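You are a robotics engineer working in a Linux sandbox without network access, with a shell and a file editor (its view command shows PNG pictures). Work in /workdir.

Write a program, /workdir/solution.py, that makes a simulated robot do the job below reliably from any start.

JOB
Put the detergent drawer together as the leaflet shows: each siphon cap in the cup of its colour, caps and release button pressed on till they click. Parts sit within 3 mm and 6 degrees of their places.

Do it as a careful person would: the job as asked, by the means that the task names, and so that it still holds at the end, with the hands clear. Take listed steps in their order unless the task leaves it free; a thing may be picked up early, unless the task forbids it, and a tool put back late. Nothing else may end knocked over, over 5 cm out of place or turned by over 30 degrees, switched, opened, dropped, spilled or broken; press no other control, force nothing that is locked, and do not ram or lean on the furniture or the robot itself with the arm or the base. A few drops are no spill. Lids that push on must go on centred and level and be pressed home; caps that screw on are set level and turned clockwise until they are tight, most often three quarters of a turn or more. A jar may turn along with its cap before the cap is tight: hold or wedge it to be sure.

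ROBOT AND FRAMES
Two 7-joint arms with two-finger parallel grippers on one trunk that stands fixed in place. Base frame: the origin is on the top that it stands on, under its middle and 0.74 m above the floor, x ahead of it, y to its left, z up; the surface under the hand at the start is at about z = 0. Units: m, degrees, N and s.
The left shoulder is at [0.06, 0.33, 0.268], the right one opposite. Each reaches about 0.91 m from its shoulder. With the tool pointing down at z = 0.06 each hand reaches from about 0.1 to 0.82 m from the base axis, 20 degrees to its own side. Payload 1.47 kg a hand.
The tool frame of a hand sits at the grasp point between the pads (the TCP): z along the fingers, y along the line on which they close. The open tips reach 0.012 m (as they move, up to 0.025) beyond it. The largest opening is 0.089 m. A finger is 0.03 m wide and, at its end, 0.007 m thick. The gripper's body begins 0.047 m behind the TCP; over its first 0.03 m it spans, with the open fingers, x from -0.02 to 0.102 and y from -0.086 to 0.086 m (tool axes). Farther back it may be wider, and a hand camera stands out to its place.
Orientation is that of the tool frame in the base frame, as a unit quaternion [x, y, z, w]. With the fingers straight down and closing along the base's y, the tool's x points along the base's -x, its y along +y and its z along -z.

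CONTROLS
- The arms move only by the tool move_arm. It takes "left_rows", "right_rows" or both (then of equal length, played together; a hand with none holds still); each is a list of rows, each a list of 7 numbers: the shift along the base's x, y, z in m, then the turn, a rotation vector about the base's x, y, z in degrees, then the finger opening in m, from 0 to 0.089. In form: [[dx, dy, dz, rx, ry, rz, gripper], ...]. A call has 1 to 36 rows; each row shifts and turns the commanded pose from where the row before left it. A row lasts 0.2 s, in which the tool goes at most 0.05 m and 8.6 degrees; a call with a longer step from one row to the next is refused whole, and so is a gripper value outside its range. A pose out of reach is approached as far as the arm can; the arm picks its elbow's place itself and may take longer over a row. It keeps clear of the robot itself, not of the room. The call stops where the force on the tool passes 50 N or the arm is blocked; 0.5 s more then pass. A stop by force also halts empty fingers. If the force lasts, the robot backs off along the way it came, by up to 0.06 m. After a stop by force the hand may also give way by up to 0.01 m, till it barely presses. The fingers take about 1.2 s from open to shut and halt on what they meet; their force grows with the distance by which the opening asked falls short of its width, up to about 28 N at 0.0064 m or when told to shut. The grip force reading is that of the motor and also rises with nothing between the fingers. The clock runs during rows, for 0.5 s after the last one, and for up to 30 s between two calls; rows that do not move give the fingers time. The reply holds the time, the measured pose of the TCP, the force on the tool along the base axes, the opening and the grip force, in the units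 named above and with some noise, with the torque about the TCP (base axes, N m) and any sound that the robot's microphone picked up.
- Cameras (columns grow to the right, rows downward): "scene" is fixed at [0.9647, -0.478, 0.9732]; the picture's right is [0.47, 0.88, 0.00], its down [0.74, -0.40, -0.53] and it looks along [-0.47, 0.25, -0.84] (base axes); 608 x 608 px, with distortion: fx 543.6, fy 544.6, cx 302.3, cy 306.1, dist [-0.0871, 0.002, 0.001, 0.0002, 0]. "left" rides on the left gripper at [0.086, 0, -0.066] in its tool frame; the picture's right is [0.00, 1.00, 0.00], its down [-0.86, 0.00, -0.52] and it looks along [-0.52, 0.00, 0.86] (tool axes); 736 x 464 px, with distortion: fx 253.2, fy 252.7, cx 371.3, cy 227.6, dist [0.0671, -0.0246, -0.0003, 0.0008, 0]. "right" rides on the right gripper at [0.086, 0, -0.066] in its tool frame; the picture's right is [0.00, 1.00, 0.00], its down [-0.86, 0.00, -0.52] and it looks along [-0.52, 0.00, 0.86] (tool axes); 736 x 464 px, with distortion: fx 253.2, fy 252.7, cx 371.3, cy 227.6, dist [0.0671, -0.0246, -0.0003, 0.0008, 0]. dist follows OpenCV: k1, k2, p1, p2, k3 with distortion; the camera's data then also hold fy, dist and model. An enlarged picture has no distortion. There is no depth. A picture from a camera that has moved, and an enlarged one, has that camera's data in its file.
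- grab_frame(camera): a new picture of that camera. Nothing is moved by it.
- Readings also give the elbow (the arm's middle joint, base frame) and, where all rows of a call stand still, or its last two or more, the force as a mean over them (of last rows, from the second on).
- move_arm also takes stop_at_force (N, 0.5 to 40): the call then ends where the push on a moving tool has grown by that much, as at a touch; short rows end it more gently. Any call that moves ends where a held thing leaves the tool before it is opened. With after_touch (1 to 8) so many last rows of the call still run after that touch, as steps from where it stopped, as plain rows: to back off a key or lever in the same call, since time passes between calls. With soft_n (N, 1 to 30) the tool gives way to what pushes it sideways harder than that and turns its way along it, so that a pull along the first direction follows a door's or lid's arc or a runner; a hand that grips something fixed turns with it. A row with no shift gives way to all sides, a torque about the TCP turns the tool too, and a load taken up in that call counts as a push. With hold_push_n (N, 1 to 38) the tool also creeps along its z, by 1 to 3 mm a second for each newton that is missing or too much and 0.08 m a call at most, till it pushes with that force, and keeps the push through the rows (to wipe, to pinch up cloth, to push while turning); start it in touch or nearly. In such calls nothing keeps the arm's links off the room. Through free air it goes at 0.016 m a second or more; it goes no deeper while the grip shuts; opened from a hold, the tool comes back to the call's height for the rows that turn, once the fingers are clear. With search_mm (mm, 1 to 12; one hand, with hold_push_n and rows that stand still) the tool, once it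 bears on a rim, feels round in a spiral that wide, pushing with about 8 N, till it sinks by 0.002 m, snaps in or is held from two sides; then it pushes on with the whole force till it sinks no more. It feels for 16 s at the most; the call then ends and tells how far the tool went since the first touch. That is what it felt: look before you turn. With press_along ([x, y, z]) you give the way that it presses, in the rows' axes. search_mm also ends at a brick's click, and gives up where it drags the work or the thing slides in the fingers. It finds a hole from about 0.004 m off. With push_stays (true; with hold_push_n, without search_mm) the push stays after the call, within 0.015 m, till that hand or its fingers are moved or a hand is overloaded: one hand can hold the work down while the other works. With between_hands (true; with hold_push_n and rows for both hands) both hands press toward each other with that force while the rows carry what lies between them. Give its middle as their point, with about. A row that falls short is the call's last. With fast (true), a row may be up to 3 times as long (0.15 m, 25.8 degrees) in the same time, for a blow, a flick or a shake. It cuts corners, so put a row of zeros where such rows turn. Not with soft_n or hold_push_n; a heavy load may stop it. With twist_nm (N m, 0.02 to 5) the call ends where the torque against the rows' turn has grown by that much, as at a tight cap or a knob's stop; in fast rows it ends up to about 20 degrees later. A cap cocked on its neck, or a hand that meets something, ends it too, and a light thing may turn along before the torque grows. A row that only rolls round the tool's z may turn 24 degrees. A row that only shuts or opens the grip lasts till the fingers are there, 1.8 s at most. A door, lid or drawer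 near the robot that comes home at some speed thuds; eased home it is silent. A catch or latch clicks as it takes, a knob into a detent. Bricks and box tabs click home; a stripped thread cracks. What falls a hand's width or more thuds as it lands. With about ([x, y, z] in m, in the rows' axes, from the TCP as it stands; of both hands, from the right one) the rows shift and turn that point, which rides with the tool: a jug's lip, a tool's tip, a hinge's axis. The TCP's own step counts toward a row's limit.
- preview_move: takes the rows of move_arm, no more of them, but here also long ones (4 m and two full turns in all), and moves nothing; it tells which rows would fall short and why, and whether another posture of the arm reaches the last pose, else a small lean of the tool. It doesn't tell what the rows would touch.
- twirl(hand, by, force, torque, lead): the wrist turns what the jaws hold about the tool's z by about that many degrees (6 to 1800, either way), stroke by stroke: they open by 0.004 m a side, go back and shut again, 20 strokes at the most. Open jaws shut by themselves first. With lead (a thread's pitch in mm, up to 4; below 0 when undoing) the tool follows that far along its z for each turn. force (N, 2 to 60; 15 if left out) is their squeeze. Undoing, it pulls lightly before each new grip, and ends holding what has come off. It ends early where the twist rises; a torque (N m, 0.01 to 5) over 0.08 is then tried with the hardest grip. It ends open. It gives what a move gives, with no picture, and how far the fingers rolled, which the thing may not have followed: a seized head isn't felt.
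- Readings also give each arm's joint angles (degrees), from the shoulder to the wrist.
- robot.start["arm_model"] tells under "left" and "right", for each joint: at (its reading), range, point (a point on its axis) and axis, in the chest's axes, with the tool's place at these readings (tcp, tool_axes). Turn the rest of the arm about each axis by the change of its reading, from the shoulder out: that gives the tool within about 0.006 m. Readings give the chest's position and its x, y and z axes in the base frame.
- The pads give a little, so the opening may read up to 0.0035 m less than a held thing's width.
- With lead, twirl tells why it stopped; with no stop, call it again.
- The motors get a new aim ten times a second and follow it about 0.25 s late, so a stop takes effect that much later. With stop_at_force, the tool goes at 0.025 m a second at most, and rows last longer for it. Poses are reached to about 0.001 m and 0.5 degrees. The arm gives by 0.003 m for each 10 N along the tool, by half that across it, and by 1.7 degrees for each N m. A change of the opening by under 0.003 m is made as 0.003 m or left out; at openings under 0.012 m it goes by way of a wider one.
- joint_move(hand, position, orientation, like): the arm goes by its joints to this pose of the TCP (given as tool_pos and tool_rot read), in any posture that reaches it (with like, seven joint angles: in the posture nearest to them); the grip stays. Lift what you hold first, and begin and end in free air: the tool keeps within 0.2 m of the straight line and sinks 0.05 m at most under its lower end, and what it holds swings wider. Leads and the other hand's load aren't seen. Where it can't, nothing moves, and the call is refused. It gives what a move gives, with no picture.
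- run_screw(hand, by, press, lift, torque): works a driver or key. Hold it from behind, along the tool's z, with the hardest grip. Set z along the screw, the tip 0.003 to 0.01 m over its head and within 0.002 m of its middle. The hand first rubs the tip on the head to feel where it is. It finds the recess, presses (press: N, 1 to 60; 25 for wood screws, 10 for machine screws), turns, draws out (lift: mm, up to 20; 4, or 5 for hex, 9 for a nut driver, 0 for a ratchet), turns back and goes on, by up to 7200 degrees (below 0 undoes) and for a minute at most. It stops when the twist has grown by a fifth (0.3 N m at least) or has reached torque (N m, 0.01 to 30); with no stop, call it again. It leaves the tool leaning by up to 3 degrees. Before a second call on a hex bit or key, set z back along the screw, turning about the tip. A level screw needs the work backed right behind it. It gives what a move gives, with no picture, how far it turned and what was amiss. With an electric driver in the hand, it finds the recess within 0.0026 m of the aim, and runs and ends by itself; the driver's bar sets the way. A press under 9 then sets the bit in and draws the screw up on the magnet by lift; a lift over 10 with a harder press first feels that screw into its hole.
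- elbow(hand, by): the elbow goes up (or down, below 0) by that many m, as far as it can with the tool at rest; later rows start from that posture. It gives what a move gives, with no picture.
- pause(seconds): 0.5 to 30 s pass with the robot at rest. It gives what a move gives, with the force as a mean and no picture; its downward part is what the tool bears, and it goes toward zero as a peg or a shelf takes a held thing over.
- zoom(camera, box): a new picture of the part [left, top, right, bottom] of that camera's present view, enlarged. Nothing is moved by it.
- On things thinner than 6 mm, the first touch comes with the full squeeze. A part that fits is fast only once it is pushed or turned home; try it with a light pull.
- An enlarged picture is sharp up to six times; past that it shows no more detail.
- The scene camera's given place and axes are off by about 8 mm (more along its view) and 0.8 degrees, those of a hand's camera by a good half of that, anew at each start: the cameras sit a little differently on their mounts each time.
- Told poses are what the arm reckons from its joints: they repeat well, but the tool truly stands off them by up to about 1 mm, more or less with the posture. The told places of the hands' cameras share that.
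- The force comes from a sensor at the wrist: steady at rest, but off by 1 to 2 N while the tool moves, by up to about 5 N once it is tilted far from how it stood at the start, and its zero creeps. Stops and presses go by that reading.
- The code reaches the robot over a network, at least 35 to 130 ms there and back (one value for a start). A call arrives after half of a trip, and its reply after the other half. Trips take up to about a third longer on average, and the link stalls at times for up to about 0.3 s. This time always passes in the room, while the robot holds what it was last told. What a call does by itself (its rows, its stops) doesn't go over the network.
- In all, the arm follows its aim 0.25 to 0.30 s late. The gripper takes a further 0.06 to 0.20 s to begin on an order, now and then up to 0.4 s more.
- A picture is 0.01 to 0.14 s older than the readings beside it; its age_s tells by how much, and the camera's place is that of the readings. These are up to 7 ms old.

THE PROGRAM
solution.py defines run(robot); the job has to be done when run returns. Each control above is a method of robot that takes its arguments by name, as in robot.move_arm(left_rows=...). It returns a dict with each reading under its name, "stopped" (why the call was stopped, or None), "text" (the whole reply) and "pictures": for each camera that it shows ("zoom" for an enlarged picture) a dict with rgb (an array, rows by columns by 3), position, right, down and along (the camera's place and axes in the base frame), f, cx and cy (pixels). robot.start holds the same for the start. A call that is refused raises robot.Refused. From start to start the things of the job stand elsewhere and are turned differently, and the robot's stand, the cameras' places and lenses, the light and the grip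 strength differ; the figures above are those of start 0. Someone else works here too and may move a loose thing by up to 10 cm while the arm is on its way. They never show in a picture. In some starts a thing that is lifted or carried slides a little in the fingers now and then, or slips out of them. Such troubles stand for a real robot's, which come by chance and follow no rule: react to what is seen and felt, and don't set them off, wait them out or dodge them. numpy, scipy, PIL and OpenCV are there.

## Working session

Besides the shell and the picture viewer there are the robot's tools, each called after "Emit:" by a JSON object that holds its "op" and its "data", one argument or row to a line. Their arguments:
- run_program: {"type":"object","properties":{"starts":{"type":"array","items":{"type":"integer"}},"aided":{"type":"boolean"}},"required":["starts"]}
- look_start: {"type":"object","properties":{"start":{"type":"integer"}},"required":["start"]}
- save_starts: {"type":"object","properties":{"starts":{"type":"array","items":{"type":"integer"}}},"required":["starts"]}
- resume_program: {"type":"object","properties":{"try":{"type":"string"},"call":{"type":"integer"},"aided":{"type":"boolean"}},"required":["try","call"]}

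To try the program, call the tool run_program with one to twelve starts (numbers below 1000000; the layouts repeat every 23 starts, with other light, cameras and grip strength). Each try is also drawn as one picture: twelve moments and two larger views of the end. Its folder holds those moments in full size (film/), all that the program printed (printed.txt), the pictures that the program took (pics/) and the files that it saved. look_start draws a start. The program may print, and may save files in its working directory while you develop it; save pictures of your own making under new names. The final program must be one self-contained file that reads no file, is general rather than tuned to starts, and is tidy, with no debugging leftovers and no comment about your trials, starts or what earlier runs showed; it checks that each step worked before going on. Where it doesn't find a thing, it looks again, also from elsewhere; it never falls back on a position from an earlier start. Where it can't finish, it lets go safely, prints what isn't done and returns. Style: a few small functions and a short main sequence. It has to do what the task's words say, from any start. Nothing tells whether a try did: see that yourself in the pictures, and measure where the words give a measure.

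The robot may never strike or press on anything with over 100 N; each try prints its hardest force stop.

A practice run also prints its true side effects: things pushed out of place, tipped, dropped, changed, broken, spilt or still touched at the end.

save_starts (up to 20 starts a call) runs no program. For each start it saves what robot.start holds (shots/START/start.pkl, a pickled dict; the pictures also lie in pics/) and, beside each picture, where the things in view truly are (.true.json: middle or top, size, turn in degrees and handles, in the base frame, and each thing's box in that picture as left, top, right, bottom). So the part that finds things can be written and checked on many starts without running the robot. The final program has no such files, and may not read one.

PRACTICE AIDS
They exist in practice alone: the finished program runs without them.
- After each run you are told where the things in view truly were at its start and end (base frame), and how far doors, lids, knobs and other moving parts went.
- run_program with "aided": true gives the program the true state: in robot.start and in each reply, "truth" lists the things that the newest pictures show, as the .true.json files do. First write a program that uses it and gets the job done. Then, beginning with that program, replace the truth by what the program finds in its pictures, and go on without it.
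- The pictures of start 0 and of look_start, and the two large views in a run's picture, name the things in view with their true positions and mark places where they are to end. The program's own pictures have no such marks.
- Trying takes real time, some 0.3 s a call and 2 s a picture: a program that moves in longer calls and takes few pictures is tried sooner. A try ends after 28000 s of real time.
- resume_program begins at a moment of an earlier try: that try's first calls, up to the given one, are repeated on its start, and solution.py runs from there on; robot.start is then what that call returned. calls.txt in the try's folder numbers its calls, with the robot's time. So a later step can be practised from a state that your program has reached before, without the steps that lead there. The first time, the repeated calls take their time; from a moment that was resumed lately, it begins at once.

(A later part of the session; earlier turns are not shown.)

```bash
cd /workdir && W=200 tmp/lg 018_start1 100 150| grep "fit drawer"; W=200 tmp/lg 018_start3 177 200| grep "fit drawer"; grep "zoom" runs/018_start1/log.txt | awk '$2>=138 && $2<=149' | cut -c1-90;  grep "zoom" runs/018_start3/log.txt | awk '$2>=178 && $2<=199' | cut -c1-90; cat tmp/show.py
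```

```text
[100 125 462] fit drawer q0.92 e1290 c[331.9 353.8 23.1] yaw134.8 z[0.0, 0.0, 1.0] d[1. -0.5 0.4] r[0. 0.1 -0.] ERR[-0.1 -0.2 0.1] yaw135.0 tilt0
[106 135 491] fit drawer q0.87 e1106 c[330.9 354.6 22.9] yaw134.9 z[0.0, 0.0, 1.0] d[-1. 0.8 -0.2] r[-0.1 -0. 0.] ERR[-1.1 0.6 -0.1] yaw135.0 tilt0
[117 149 543] fit drawer q0.88 e995 c[330.8 354.3 22.6] yaw134.9 z[0.0, 0.0, 1.0] d[-0.1 -0.3 -0.3] ERR[-1.2 0.3 -0.4] yaw135.0 tilt0
[120 151 551] fit drawer q0.88 e938 c[330.8 354.4 22.5] yaw134.9 z[0.0, 0.0, 1.0] d[0. 0.1 -0.] ERR[-1.2 0.4 -0.5] yaw135.0 tilt0
[127 160 582] fit drawer q0.90 e1160 c[330.9 354.6 22.7] yaw134.9 z[0.0, 0.0, 1.0] d[0.1 0.2 0.1] ERR[-1.1 0.6 -0.3] yaw135.0 tilt0
[138 176 635] fit drawer q0.89 e497 c[330.5 354.3 22.8] yaw134.8 z[0.0, 0.0, 1.0] d[-0.4 -0.3 0.1] r[0.1 0. -0.1] ERR[-1.5 0.3 -0.2] yaw135.0 tilt0
[141 178 643] fit drawer q0.88 e519 c[332.7 352.7 22.9] yaw134.8 z[0.0, 0.0, 1.0] d[2.2 -1.6 0.1] ERR[0.7 -1.3 -0.1] yaw135.0 tilt0
[148 187 680] fit drawer q0.90 e654 c[332.9 352.3 22.8] yaw134.8 z[0.0, 0.0, 1.0] d[0.2 -0.4 -0.1] r[0. -0.1 0.] ERR[0.9 -1.7 -0.2] yaw135.0 tilt0
[178 246 841] fit drawer q0.88 e742 c[285.7 342.9 22.7] yaw-101.7 z[0.0, 0.0, 1.0] d[-0.2 0. 0.] r[0.1 -0. 0.] ERR[-1.3 0.9 -0.3] yaw-101.0 tilt0
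[181 248 848] fit drawer q0.88 e520 c[285.5 342.6 22.8] yaw-101.7 z[-0.0, -0.0, 1.0] d[-0.2 -0.3 0.1] r[0.1 -0. -0.] ERR[-1.5 0.6 -0.2] yaw-101.0 tilt0
[190 259 877] fit drawer q0.90 e684 c[285.4 343.4 22.9] yaw-101.6 z[-0.0, -0.0, 1.0] d[-0.1 0.7 0.1] r[-0. -0. 0.1] ERR[-1.6 0.4 -0.1] yaw-101.0 tilt0
[196 268 903] fit drawer q0.89 e664 c[287.7 343.8 23.1] yaw-101.9 z[-0.0, -0.0, 1.0] d[2.2 0.5 0.2] r[0. -0. -0.3] ERR[-1.3 0.8 0.1] yaw-102.0 tilt0
[ 138   176  635]  zoom left pic 65 [  9   0 517 320]
[ 139   176  637]  zoom left pic 66 [189 175 515 380]
[ 141   178  643]  zoom left pic 67 [  0   0 591 373]
[ 142   178  645]  zoom left pic 68 [189 174 514 379]
[ 148   187  680]  zoom left pic 69 [  0   0 528 333]
[ 149   187  682]  zoom left pic 70 [254 132 467 266]
[ 178   246  840]  zoom left pic 71 [205   0 674 296]
[ 179   246  842]  zoom left pic 72 [148 112 579 383]
[ 181   248  848]  zoom left pic 73 [118   0 736 390]
[ 182   248  850]  zoom left pic 74 [160 128 565 384]
[ 190   259  877]  zoom left pic 75 [215   0 725 322]
[ 191   259  879]  zoom left pic 76 [293 197 438 288]
[ 196   268  903]  zoom left pic 77 [167   0 736 359]
[ 197   268  905]  zoom left pic 78 [294 189 447 285]
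[ 199   272  914]  zoom left pic 79 [271 165 456 281]
# show.py RUN pic[,pic...] : fits of these pictures, drawn over them
from common import *
def load(run):
    d=glob.glob(f'runs/{run}*')[0];return d,pickle.load(open(d+'/fits.pkl','rb'))
def get_view(d,F,n):
    v=F['views'][n];files=sorted(glob.glob(d+'/pics/*_zoom.png'));rgb=cv2.imread(files[n-1])[...,::-1]
    T=v['told'];view=View(dict(position=T[:3,3]/1000,right=T[:3,0],down=T[:3,1],along=T[:3,2],f=v['f'],cx=v['mid'][0],cy=v['mid'][1],rgb=rgb),inv(T)@v['T'],v['cast'])
    view.clear=np.unpackbits(v['clear'])[:rgb.shape[0]*rgb.shape[1]].reshape(rgb.shape[:2])>0;view.raw=rgb;view.truth=v['truth'];return view
def context(f,P):
    for n,T in f['others'].items(): P[n].T=T
    t=P[f['name']];t.T=f['own'];t.riders=[P[r] for r in f['riders']];return t,[P[n] for n in f['others']]
if __name__=='__main__':
    d,F=load(sys.argv[1]);P=allparts();ims=[]
    for n in map(int,sys.argv[2].split(',')):
        if n not in F['views']: ims.append(cv2.imread(sorted(glob.glob(d+'/pics/*_zoom.png'))[n-1])[...,::-1]);continue
        v=get_view(d,F,n);im=np.ascontiguousarray(v.raw.copy());best={}
        if len(sys.argv)>3: im[~v.clear]=im[~v.clear]//2+np.array([40,0,40],'u1')
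        for f in F['fits']:
            if f['pic']==n and f['name'] in P and (f['name'] not in best or f['out'][2]>best[f['name']]['out'][2]): best[f['name']]=f
        for k,(name,f) in enumerate(best.items()):
            t,o=context(f,P);overlay(v,t,f['out'][0],im,[(255,0,255),(255,255,0),(0,255,255)][k%3],o);cv2.putText(im,f"{n} {name} {f['out'][1]:.2f}",(5,20+20*k),0,.6,(255,255,0),2)
        ims.append(im)
    ims=[cv2.resize(np.ascontiguousarray(i),(736,464)) for i in ims]+[np.zeros((464,736,3),'u1')]*(len(ims)%2 if len(ims)>1 else 0)
    cv2.imwrite('tmp/v.png',(np.vstack([np.hstack(ims[k:k+2]) for k in range(0,len(ims),2)]))[...,::-1])
```

```bash
cd /workdir && sed -i "s#d=glob.glob(f'runs/{run}\*')\[0\]#d=sorted(glob.glob(f'runs/{run}*'))[0]#" tmp/show.py && python3 tmp/show.py 018_start1 65,67,68,70
```

```text
(no output)
```

View /workdir/tmp/v.png

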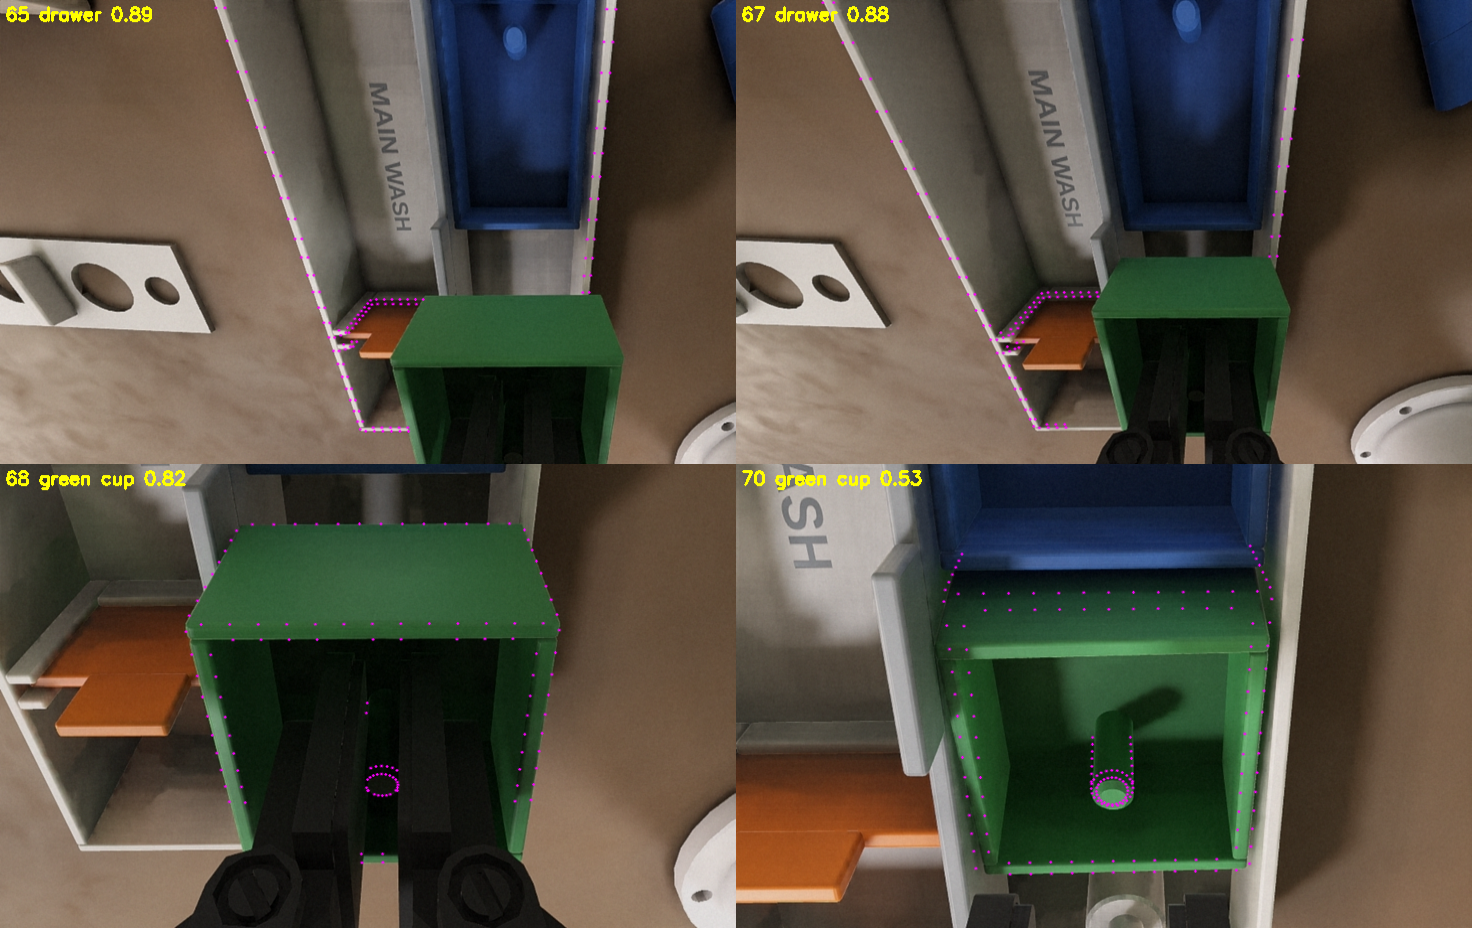

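```bash
cd /workdir && grep -n "PRINT\|FIT_PART" runs/018_start0/log.txt | head -14 | cut -c1-100; n=$(grep "FIT_PART blue cap" runs/018_start0/log.txt | cut -c2-5); W=200 tmp/lg 018_start0 $n $((n+16)); grep "zoom" runs/018_start0/log.txt | awk -v n=$n '$2>=n && $2<=n+16' | cut -c1-90
```

```text
109:[  41    71  215] FIT_PART divider
152:[  63    99  332] FIT_PART flap
195:[  85   124  438] FIT_PART blue cup
237:[ 106   150  536] FIT_PART green cup
280:[ 127   178  637] PRINT green cup: no way to press the green cup
347:[ 157   222  785] FIT_PART blue cap
371:[ 168   242  837] PRINT blue cap: the blue cap is not seen in the fingers
379:[ 170   243  842] PRINT blue cap: the blue cap is not seen in the fingers
386:[ 171   243  845] PRINT blue cap: the blue cap is not seen in the fingers
393:[ 172   243  848] PRINT blue cap: the blue cap is not seen in the fingers
400:[ 173   243  851] PRINT blue cap: the blue cap is not seen in the fingers
407:[ 174   243  855] PRINT blue cap: the blue cap is not seen in the fingers
414:[ 175   243  858] PRINT blue cap: the blue cap is not seen in the fingers
421:[ 176   243  861] PRINT blue cap: the blue cap is not seen in the fingers
[157 222 785] fit green cup q0.92 e316 c[358.1 -291.8 19.1] yaw-160.7 z[0.01, -0.01, 1.0] d[-0.7 0.9 -0.7] r[0.4 0.5 -0.5] ERR[-1.9 0.2 -0.9] yaw-160.0 tilt0
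[157 222 785] -> 1.6040821499010502
[157 222 785] FIT_PART blue cap
[157 222 785] PICK_UP
[157 222 785] APPROACH
[158 228 797] joint_move r dq2.6 q[-29 65 11 38 23 108 -131] -> p [641.8 -455.6 134.] F [-0.5 0.5 -0.5] w15.5 g0.1 
[158 228 797] LOOK blue cap
[158 228 797] IDENTIFY ['blue cap'] [635. -438.9 8.4]
[159 228 799] rec blue cap q0.98 e129 c[636.3 -439.6 9.1] yaw111.3 z[0.35, -0.94, 0.0] ERR[-0.7 0.4 1.1] yaw111.0 tilt90
[160 231 804] mv r n9 d[1.4 -0.6 -80.3] r[0.2 -0.1 0.4] o24.0 -> p [644.1 -455.9 54.6] F [-0.4 -0.1 0.] w23.5 g0.1 
[161 231 805] fit blue cap q0.95 e119 c[635.9 -439.8 8.8] yaw-69.1 z[0.35, -0.94, 0.0] d[-0.4 -0.2 -0.3] ERR[-1.1 0.2 0.8] yaw111.0 tilt90
[162 233 809] mv r n6 d[-0.7 -0.2 -22.7] r[-0.3 0.1 -0.2] o24.0 saf=5 -> p [643.6 -456.2 31.3] F [-0.1 0.3 0.1] w23.5 g0.0 
[163 235 813] mv r n1 d[0. 0. 0.] o0.0 -> p [643.8 -456.2 31.5] F [0.2 0.3 0.3] w16.0 g27.8 
[164 237 820] mv r n8 d[0. 0. 111.6] o0.0 -> p [643.6 -455.7 143.6] F [-0.3 0.4 -0.3] w16.0 g27.9 
[165 237 822] fit blue cap q0.96 e95 c[636.5 -439.1 120.4] yaw-79.9 z[0.38, -0.93, 0.01] d[0.4 0.7 -1.] r[-0.2 -0.1 1.4] ERR[-0.5 -0.1 0.4] yaw23.0 tilt90
[165 237 822] SET_DOWN
[166 240 830] joint_move r dq1.0 q[-21 47 9 50 1 106 -85] -> p [614.5 -474.1 209.7] F [-0.1 0.7 0.1] w16.0 g27.7 
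[167 242 835] joint_move r dq0.4 q[14 30 -1 97 -32 86 -35] -> p [537.7 -354.9 129.4] F [0.2 0.4 0.3] w16.0 g27.9 
[168 242 837] fit blue cap q0.00 e-inf c[525.7 -374.2 112.1] yaw-120.1 z[-0.0, -0.0, 1.0] d[0. 0. 0.] ERR[-1.3 0.8 0.1] yaw60.0 tilt1
[168 242 837] fit blue cap q0.00 e-inf c[525.7 -374.2 112.1] yaw-120.1 z[-0.0, -0.0, 1.0] d[0. 0. 0.] ERR[-1.3 0.8 0.1] yaw60.0 tilt1
[168 242 837] fit blue cap q0.00 e-inf c[525.7 -374.2 112.1] yaw-120.1 z[-0.0, -0.0, 1.0] d[0. 0. 0.] ERR[-1.3 0.8 0.1] yaw60.0 tilt1
[168 242 837] PRINT blue cap: the blue cap is not seen in the fingers
[168 242 837] RECOVER blue cap
[169 243 839] mv r n1 d[0. 0. 8.3] o0.0 -> p [536.9 -354.9 137.3] F [0.4 0.3 0.] w16.0 g27.8 
[169 243 839] SET_DOWN
[170 243 842] fit blue cap q0.00 e-inf c[525.3 -374.5 119.8] yaw-120.1 z[0.0, -0.0, 1.0] d[0. 0. 0.] ERR[-0.7 0.5 -0.2] yaw60.0 tilt1
[170 243 842] fit blue cap q0.00 e-inf c[525.3 -374.5 119.8] yaw-120.1 z[0.0, -0.0, 1.0] d[0. 0. 0.] ERR[-0.7 0.5 -0.2] yaw60.0 tilt1
[170 243 842] fit blue cap q0.00 e-inf c[525.3 -374.5 119.8] yaw-120.1 z[0.0, -0.0, 1.0] d[0. 0. 0.] ERR[-0.7 0.5 -0.2] yaw60.0 tilt1
[170 243 842] PRINT blue cap: the blue cap is not seen in the fingers
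[170 243 842] RECOVER blue cap
[170 243 842] SET_DOWN
[171 243 845] fit blue cap q0.00 e-inf c[525.3 -374.5 119.8] yaw-120.1 z[0.0, -0.0, 1.0] d[0. 0. 0.] ERR[-0.7 0.5 -0.2] yaw60.0 tilt1
[171 243 845] fit blue cap q0.00 e-inf c[525.3 -374.5 119.8] yaw-120.1 z[0.0, -0.0, 1.0] d[0. 0. 0.] ERR[-0.7 0.5 -0.2] yaw60.0 tilt1
[171 243 845] fit blue cap q0.00 e-inf c[525.3 -374.5 119.8] yaw-120.1 z[0.0, -0.0, 1.0] d[0. 0. 0.] ERR[-0.7 0.5 -0.2] yaw60.0 tilt1
[171 243 845] PRINT blue cap: the blue cap is not seen in the fingers
[171 243 845] RECOVER blue cap
[171 243 845] SET_DOWN
[172 243 848] fit blue cap q0.00 e-inf c[525.3 -374.5 119.8] yaw-120.1 z[0.0, -0.0, 1.0] d[0. 0. 0.] ERR[-0.7 0.5 -0.2] yaw60.0 tilt1
[172 243 848] fit blue cap q0.00 e-inf c[525.3 -374.5 119.8] yaw-120.1 z[0.0, -0.0, 1.0] d[0. 0. 0.] ERR[-0.7 0.5 -0.2] yaw60.0 tilt1
[172 243 848] fit blue cap q0.00 e-inf c[525.3 -374.5 119.8] yaw-120.1 z[0.0, -0.0, 1.0] d[0. 0. 0.] ERR[-0.7 0.5 -0.2] yaw60.0 tilt1
[172 243 848] PRINT blue cap: the blue cap is not seen in the fingers
[172 243 848] RECOVER blue cap
[172 243 848] SET_DOWN
[173 243 851] fit blue cap q0.00 e-inf c[525.3 -374.5 119.8] yaw-120.1 z[0.0, -0.0, 1.0] d[0. 0. 0.] ERR[-0.7 0.5 -0.2] yaw60.0 tilt1
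[173 243 851] fit blue cap q0.00 e-inf c[525.3 -374.5 119.8] yaw-120.1 z[0.0, -0.0, 1.0] d[0. 0. 0.] ERR[-0.7 0.5 -0.2] yaw60.0 tilt1
[173 243 851] fit blue cap q0.00 e-inf c[525.3 -374.5 119.8] yaw-120.1 z[0.0, -0.0, 1.0] d[0. 0. 0.] ERR[-0.7 0.5 -0.2] yaw60.0 tilt1
[173 243 851] PRINT blue cap: the blue cap is not seen in the fingers
[173 243 851] RECOVER blue cap
[173 243 851] SET_DOWNawk: fatal: cannot open file `$2>=n && $2<=n+16' for reading: No such file or directory
```

```bash
cd /workdir && for r in runs/01[4-7]_*; do grep -B14 "left the tool" $r/log.txt | grep -v "zoom\|fit \|rec \|rivals" | head -9 | sed 's/  */ /g' | cut -c1-170 | sed "s#^#$r #" ; done
```

```text
runs/016_start9 [ 124 172 588] PICK_UP
runs/016_start9 [ 124 172 588] APPROACH
runs/016_start9 [ 125 175 595] joint_move r dq6.1 q[ 29 -31 -25 156 68 -5 -57] -> p [ 505.2 -368.3 265.4] F [-0.9 0.7 -1.5] w10.9 g0.1 
runs/016_start9 [ 126 177 600] joint_move r dq1.7 q[ 59 -36 -62 149 141 -57 -84] -> p [ 262.1 -422. 134.9] F [ 0.7 0.3 -0.2] w10.9 g0.1 
runs/016_start9 [ 126 177 600] LOOK green cup
runs/016_start9 [ 126 177 600] IDENTIFY ['green cup'] [ 261.5 -415.7 16.1]
runs/016_start9 [ 128 180 608] move_arm r n7 d[ -2.4 -1. -69.8] r[ 0.2 -0.1 -0.1] o16.0 -> p [ 260.3 -422.6 65.4] F [ 0.2 0.3 -0.1] w16.0 g0.0 
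runs/016_start9 [ 130 182 615] move_arm r n8 d[ -0.3 -0.6 -30.2] r[-0.2 -0.1 0.3] o16.0 stop_at_force=5 -> p [ 260.6 -423. 35.3] F [ 0.1 0.3 -0.1] w16.0 g0.0 
runs/016_start9 [ 131 184 619] move_arm r n1 d[0. 0. 0.] r[0. 0. 0.] o0.0 -> p [ 260.5 -423. 35.1] F [0.2 0.4 0. ] w8.2 g28.5 
runs/017_start14 [ 5 80 164] joint_move REFUSED it found no way there; nothing moved
runs/017_start14 [ 5 80 164] NO [ 70.4 -26. -48. 139.3 111.1 -35. -119.4] [ 494.5 -336.5 242.1]
runs/017_start14 [ 6 80 164] joint_move REFUSED it found no way there; nothing moved
runs/017_start14 [ 6 80 164] NO [ 62.8 -22.9 -43.3 137.8 100.1 -26.6 -112.8] [ 540.5 -338.9 283.9]
runs/017_start14 [ 7 81 167] joint_move r dq3.8 q[ 52 -19 -36 137 88 -17 -104] -> p [ 575.6 -332.9 319.1] F [ 0.3 0.4 -0.3] w32.0 g28.0 
runs/017_start14 [ 7 81 167] OK [ 55.3 -19.9 -38.7 136.2 89.2 -18.3 -106.3] [51.5, -19.0, -35.7, 136.7, 87.8, -16.8, -104.3]
runs/017_start14 [ 8 81 168] joint_move REFUSED it found no way there; nothing moved
runs/017_start14 [ 8 81 168] NO [ 93. -35. -62. 144. 144. -60. -139.] [ 291.7 -293.3 157. ]
runs/017_start14 [ 9 83 173] joint_move r dq0.7 q[ 87 -33 -58 143 135 -54 -133] -> p [ 350.4 -306.5 166.3] F [ 0. 0. -0.4] w32.0 g27.6 grep: runs/014_start0/log.txt: No such file or directory
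grep: runs/015_start12/log.txt: No such file or directory
```

```bash
cd /workdir && for r in runs/016_*; do echo $r; grep -n "left the tool\|slip\|thud" $r/log.txt $r/printed.txt | cut -c1-250 | head -5; grep -n "PRINT" $r/log.txt | head -4 | cut -c1-150; done; ls runs
```

```text
runs/016_start0
134:[  56    86  272] PRINT divider: it found no way there; nothing moved
138:[  57    86  273] PRINT divider: it found no way there; nothing moved
142:[  58    86  275] PRINT divider: it found no way there; nothing moved
146:[  59    86  276] PRINT divider: it found no way there; nothing moved
runs/016_start14
130:[  53    79  253] PRINT divider: it found no way there; nothing moved
134:[  54    79  254] PRINT divider: it found no way there; nothing moved
138:[  55    79  255] PRINT divider: it found no way there; nothing moved
142:[  56    79  257] PRINT divider: it found no way there; nothing moved
runs/016_start3
134:[  58    88  291] PRINT divider: it found no way there; nothing moved
138:[  59    88  293] PRINT divider: it found no way there; nothing moved
142:[  60    88  294] PRINT divider: it found no way there; nothing moved
146:[  61    88  295] PRINT divider: it found no way there; nothing moved
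runs/016_start9
runs/016_start9/log.txt:281:[ 132   185  624]  move_arm r n7 d[ 0.   0.  90.4] r[0. 0. 0.] o0.0  -> p [ 260.2 -423.7  106.3] F [ 0.3  0.4 -0.1] w0.0 g22.6 stopped in row 6 (right hand): the held thing left the tool; the commanded pose is now the meas
runs/016_start9/log.txt:282:[ 132   185  624] PRINT green cup: stopped in row 6 (right hand): the held thing left the tool; the commanded pose is now the measured one
runs/016_start9/printed.txt:1:[132] green cup: stopped in row 6 (right hand): the held thing left the tool; the commanded pose is now the measured one
282:[ 132   185  624] PRINT green cup: stopped in row 6 (right hand): the held thing left the tool; the commanded pose is now the measured one
322:[ 150   209  699] PRINT green cup: the drawer is not where it was
331:[ 154   212  714] PRINT green cup: it found no way there; nothing moved
338:[ 156   212  720] PRINT green cup: it found no way there; nothing moved
003_start9
004_start9
005_start0
006_start9
008_start9
009_start0
009_start3
009_start6
010_start1
010_start10
010_start12
010_start14
010_start15
010_start19
010_start2
010_start21
010_start4
010_start5
010_start7
010_start8
011_start9
012_start9
013_start9
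014_start0
015_start12
016_start0
016_start14
016_start3
016_start9
017_start14
018_start0
018_start1
018_start14
018_start3
```

```bash
cd /workdir && W=190 tmp/lg 016_start9 141 151; cat runs/017_start14/printed.txt | cut -c1-200 | head -20; tail -12 runs/017_start14/log.txt | cut -c1-250
```

```text
[141 199 664] fit green cup q0.91 e301 c[270.7 -447.8 15.6] yaw-66.1 z[0.0, 0.0, 1.0] d[0.2 0.1 -0.] r[-0.1 -0. 0.1] ERR[1.7 0.2 -0.4] yaw-66.0 tilt0
[142 202 669] mv r n8 d[0.5 0.5 -30.3] r[-0.1 0.3 0.3] o16.0 saf=5 -> p [272.6 -453.4 34.8] F [0.5 0.2 0.2] w16.0 g0.0 
[143 203 674] mv r n1 d[0. 0. 0.] o0.0 -> p [272.5 -453.4 34.7] F [0.5 0.4 0.1] w8.2 g28.4 
[144 205 681] mv r n7 d[0. 0. 90.6] o0.0 -> p [272.4 -453.4 125.7] F [0.3 0.5 -0.4] w8.2 g28.2 
[145 205 682] fit green cup q0.75 e148 c[271.4 -447.9 106.2] yaw-65.8 z[0.0, 0.0, 1.0] d[0.4 -0.5 -0.2] r[-0.1 -0.1 0.2] ERR[2.4 -0.9 -0.8] yaw-65.0 tilt0
[145 205 682] INSERT green cup
[146 207 690] joint_move r dq0.5 q[118 -34 -92 130 138 -57 96] -> p [375.4 -295.4 125.8] F [0.4 0.6 -0.5] w8.2 g27.9 
[146 207 690] LINE_UP green cup 46
[147 207 692] fit drawer q0.66 e514 c[332.3 -293. 23.] yaw-44.0 z[0.0, 0.0, 1.0] d[0.6 0.7 0.2] r[-0. -0. -0.1] ERR[1.3 0. -0.] yaw-43.0 tilt0
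[148 207 694] fit green cup q0.81 e185 c[372.1 -291.3 106.5] yaw-44.1 z[0.0, 0.0, 1.0] d[-0.3 0.3 0.3] r[-0. 0.1 0.1] ERR[2.1 -0.3 -0.5] yaw-43.0 tilt0
[149 209 698] mv r n3 d[0.4 0.4 -40.5] r[0.2 -0.1 0.1] o0.0 -> p [375.1 -295.5 84.8] F [-0.1 0.5 0.] w8.2 g28.2 
[150 209 699] fit drawer q0.61 e505 c[332.3 -292.8 22.9] yaw-44.0 z[-0.0, 0.0, 1.0] d[0. 0.1 -0.1] r[-0. -0.1 0.1] ERR[1.3 0.2 -0.1] yaw-43.0 tilt0
[150 209 699] PRINT green cup: the drawer is not where it was
[150 209 699] RECOVER green cup
[151 210 704] mv r n3 d[0. 0. 40.4] o0.0 -> p [375.2 -295.7 126.2] F [0.4 0.5 -0.5] w8.2 g27.9 
[151 210 704] LOOK_ROUND drawer 0
[151 210 704] FACE [332.3 -293. 0.] 330 135.7
clock: 79.9
left_tool_pos: [0.0242, 0.5267, 0.3793]
left_tool_rot: [-0.088, 0.996, 0.0, 0.002]
left_wrist_force: [0.0, 0.1, 0.2]
left_mean force: [0.01, 0.04, 0.2]
left_wrist_torque: [0.0, 0.02, 0.0]
left_gripper_width: 0.0888
left_grip_force: 0.0
left_joint angles: [-63.3, -56.6, -16.7, 131.2, -14.2, 103.8, 113.9]
left_elbow: [-0.051, 0.143, 0.4712]
right_tool_pos: [0.6112, -0.3097, 0.3485]
right_tool_rot: [0.834, 0.226, 0.503, 0.026]
right_wrist_force: [-0.1, 0.2, -0.4]
right_mean force: [-0.05, 0.21, -0.4]
right_wrist_torque: [0.01, -0.01, -0.04]
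right_gripper_width: 0.032
right_grip_force: 28.0
right_joint angles: [42.7, -14.9, -30.9, 133.6, 70.9, -4.4, -95.4]
right_elbow: [0.0548, -0.3721, 0.5629]
chest position: [0.0001, -0.0001, 0.268]
[  10    84  177]  joint_move r dq0.8 q[  93  -36  -62  144  143  -60 -138] -> p [ 291.5 -293.   156.8] F [ 0.2  0.  -0.2] w32.0 g28.6 
[  10    84  177] OK [  93.  -35.  -62.  144.  144.  -60. -139.] [93.4, -35.8, -62.0, 144.3, 143.4, -60.3, -138.2]
[  11    86  181]  joint_move r dq1.7 q[  72  -25  -51  149  154  -49 -148] -> p [ 268.8 -305.5  133.1] F [-0.1  0.2 -0.3] w32.0 g27.9 
[  11    86  181] OK [  70.  -24.  -50.  149.  156.  -49. -150.] [71.7, -25.3, -51.1, 149.4, 154.5, -49.3, -148.5]
[  12    88  187]  joint_move r dq0.4 q[  60  -20  -45  140  150  -50 -100] -> p [ 341.3 -349.6  175.7] F [ 0.   0.3 -0.2] w0.0 g19.4 stopped (right hand): the held thing left the tool; the commanded pose is now the measured one
[  12    88  187] OK [  60.  -20.  -45.  140.  150.  -50. -100.] [60.3, -19.7, -45.4, 139.8, 150.2, -50.0, -100.3]
[  13    89  191]  joint_move r dq4.1 q[  4 -20  -3 120 168 -50 -98] -> p [ 418.  -371.2  329.8] F [ 0.   0.2 -0.1] w0.0 g22.6 
[  13    89  191] OK [   0.  -20.    0.  120.  170.  -50. -100.] [4.1, -20.1, -2.7, 120.2, 167.9, -50.2, -97.8]
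[  14    94  199]  joint_move r dq0.5 q[   0  -20    0  120    0   50 -100] -> p [ 548.9 -330.1  402.1] F [0.  0.2 0. ] w0.0 g22.7 
[  14    94  199] OK [   0.  -20.    0.  120.    0.   50. -100.] [0.5, -20.1, -0.4, 120.2, -0.4, 49.8, -99.8]
[  15    97  206]  joint_move r dq0.8 q[  93  -35  -62  144  144  -60 -138] -> p [ 291.4 -293.1  156.7] F [0.  0.2 0. ] w0.0 g22.9 
[  15    97  206] OK [  93.  -35.  -62.  144.  144.  -60. -139.] [93.1, -35.4, -61.7, 144.4, 143.5, -60.0, -138.2]
```

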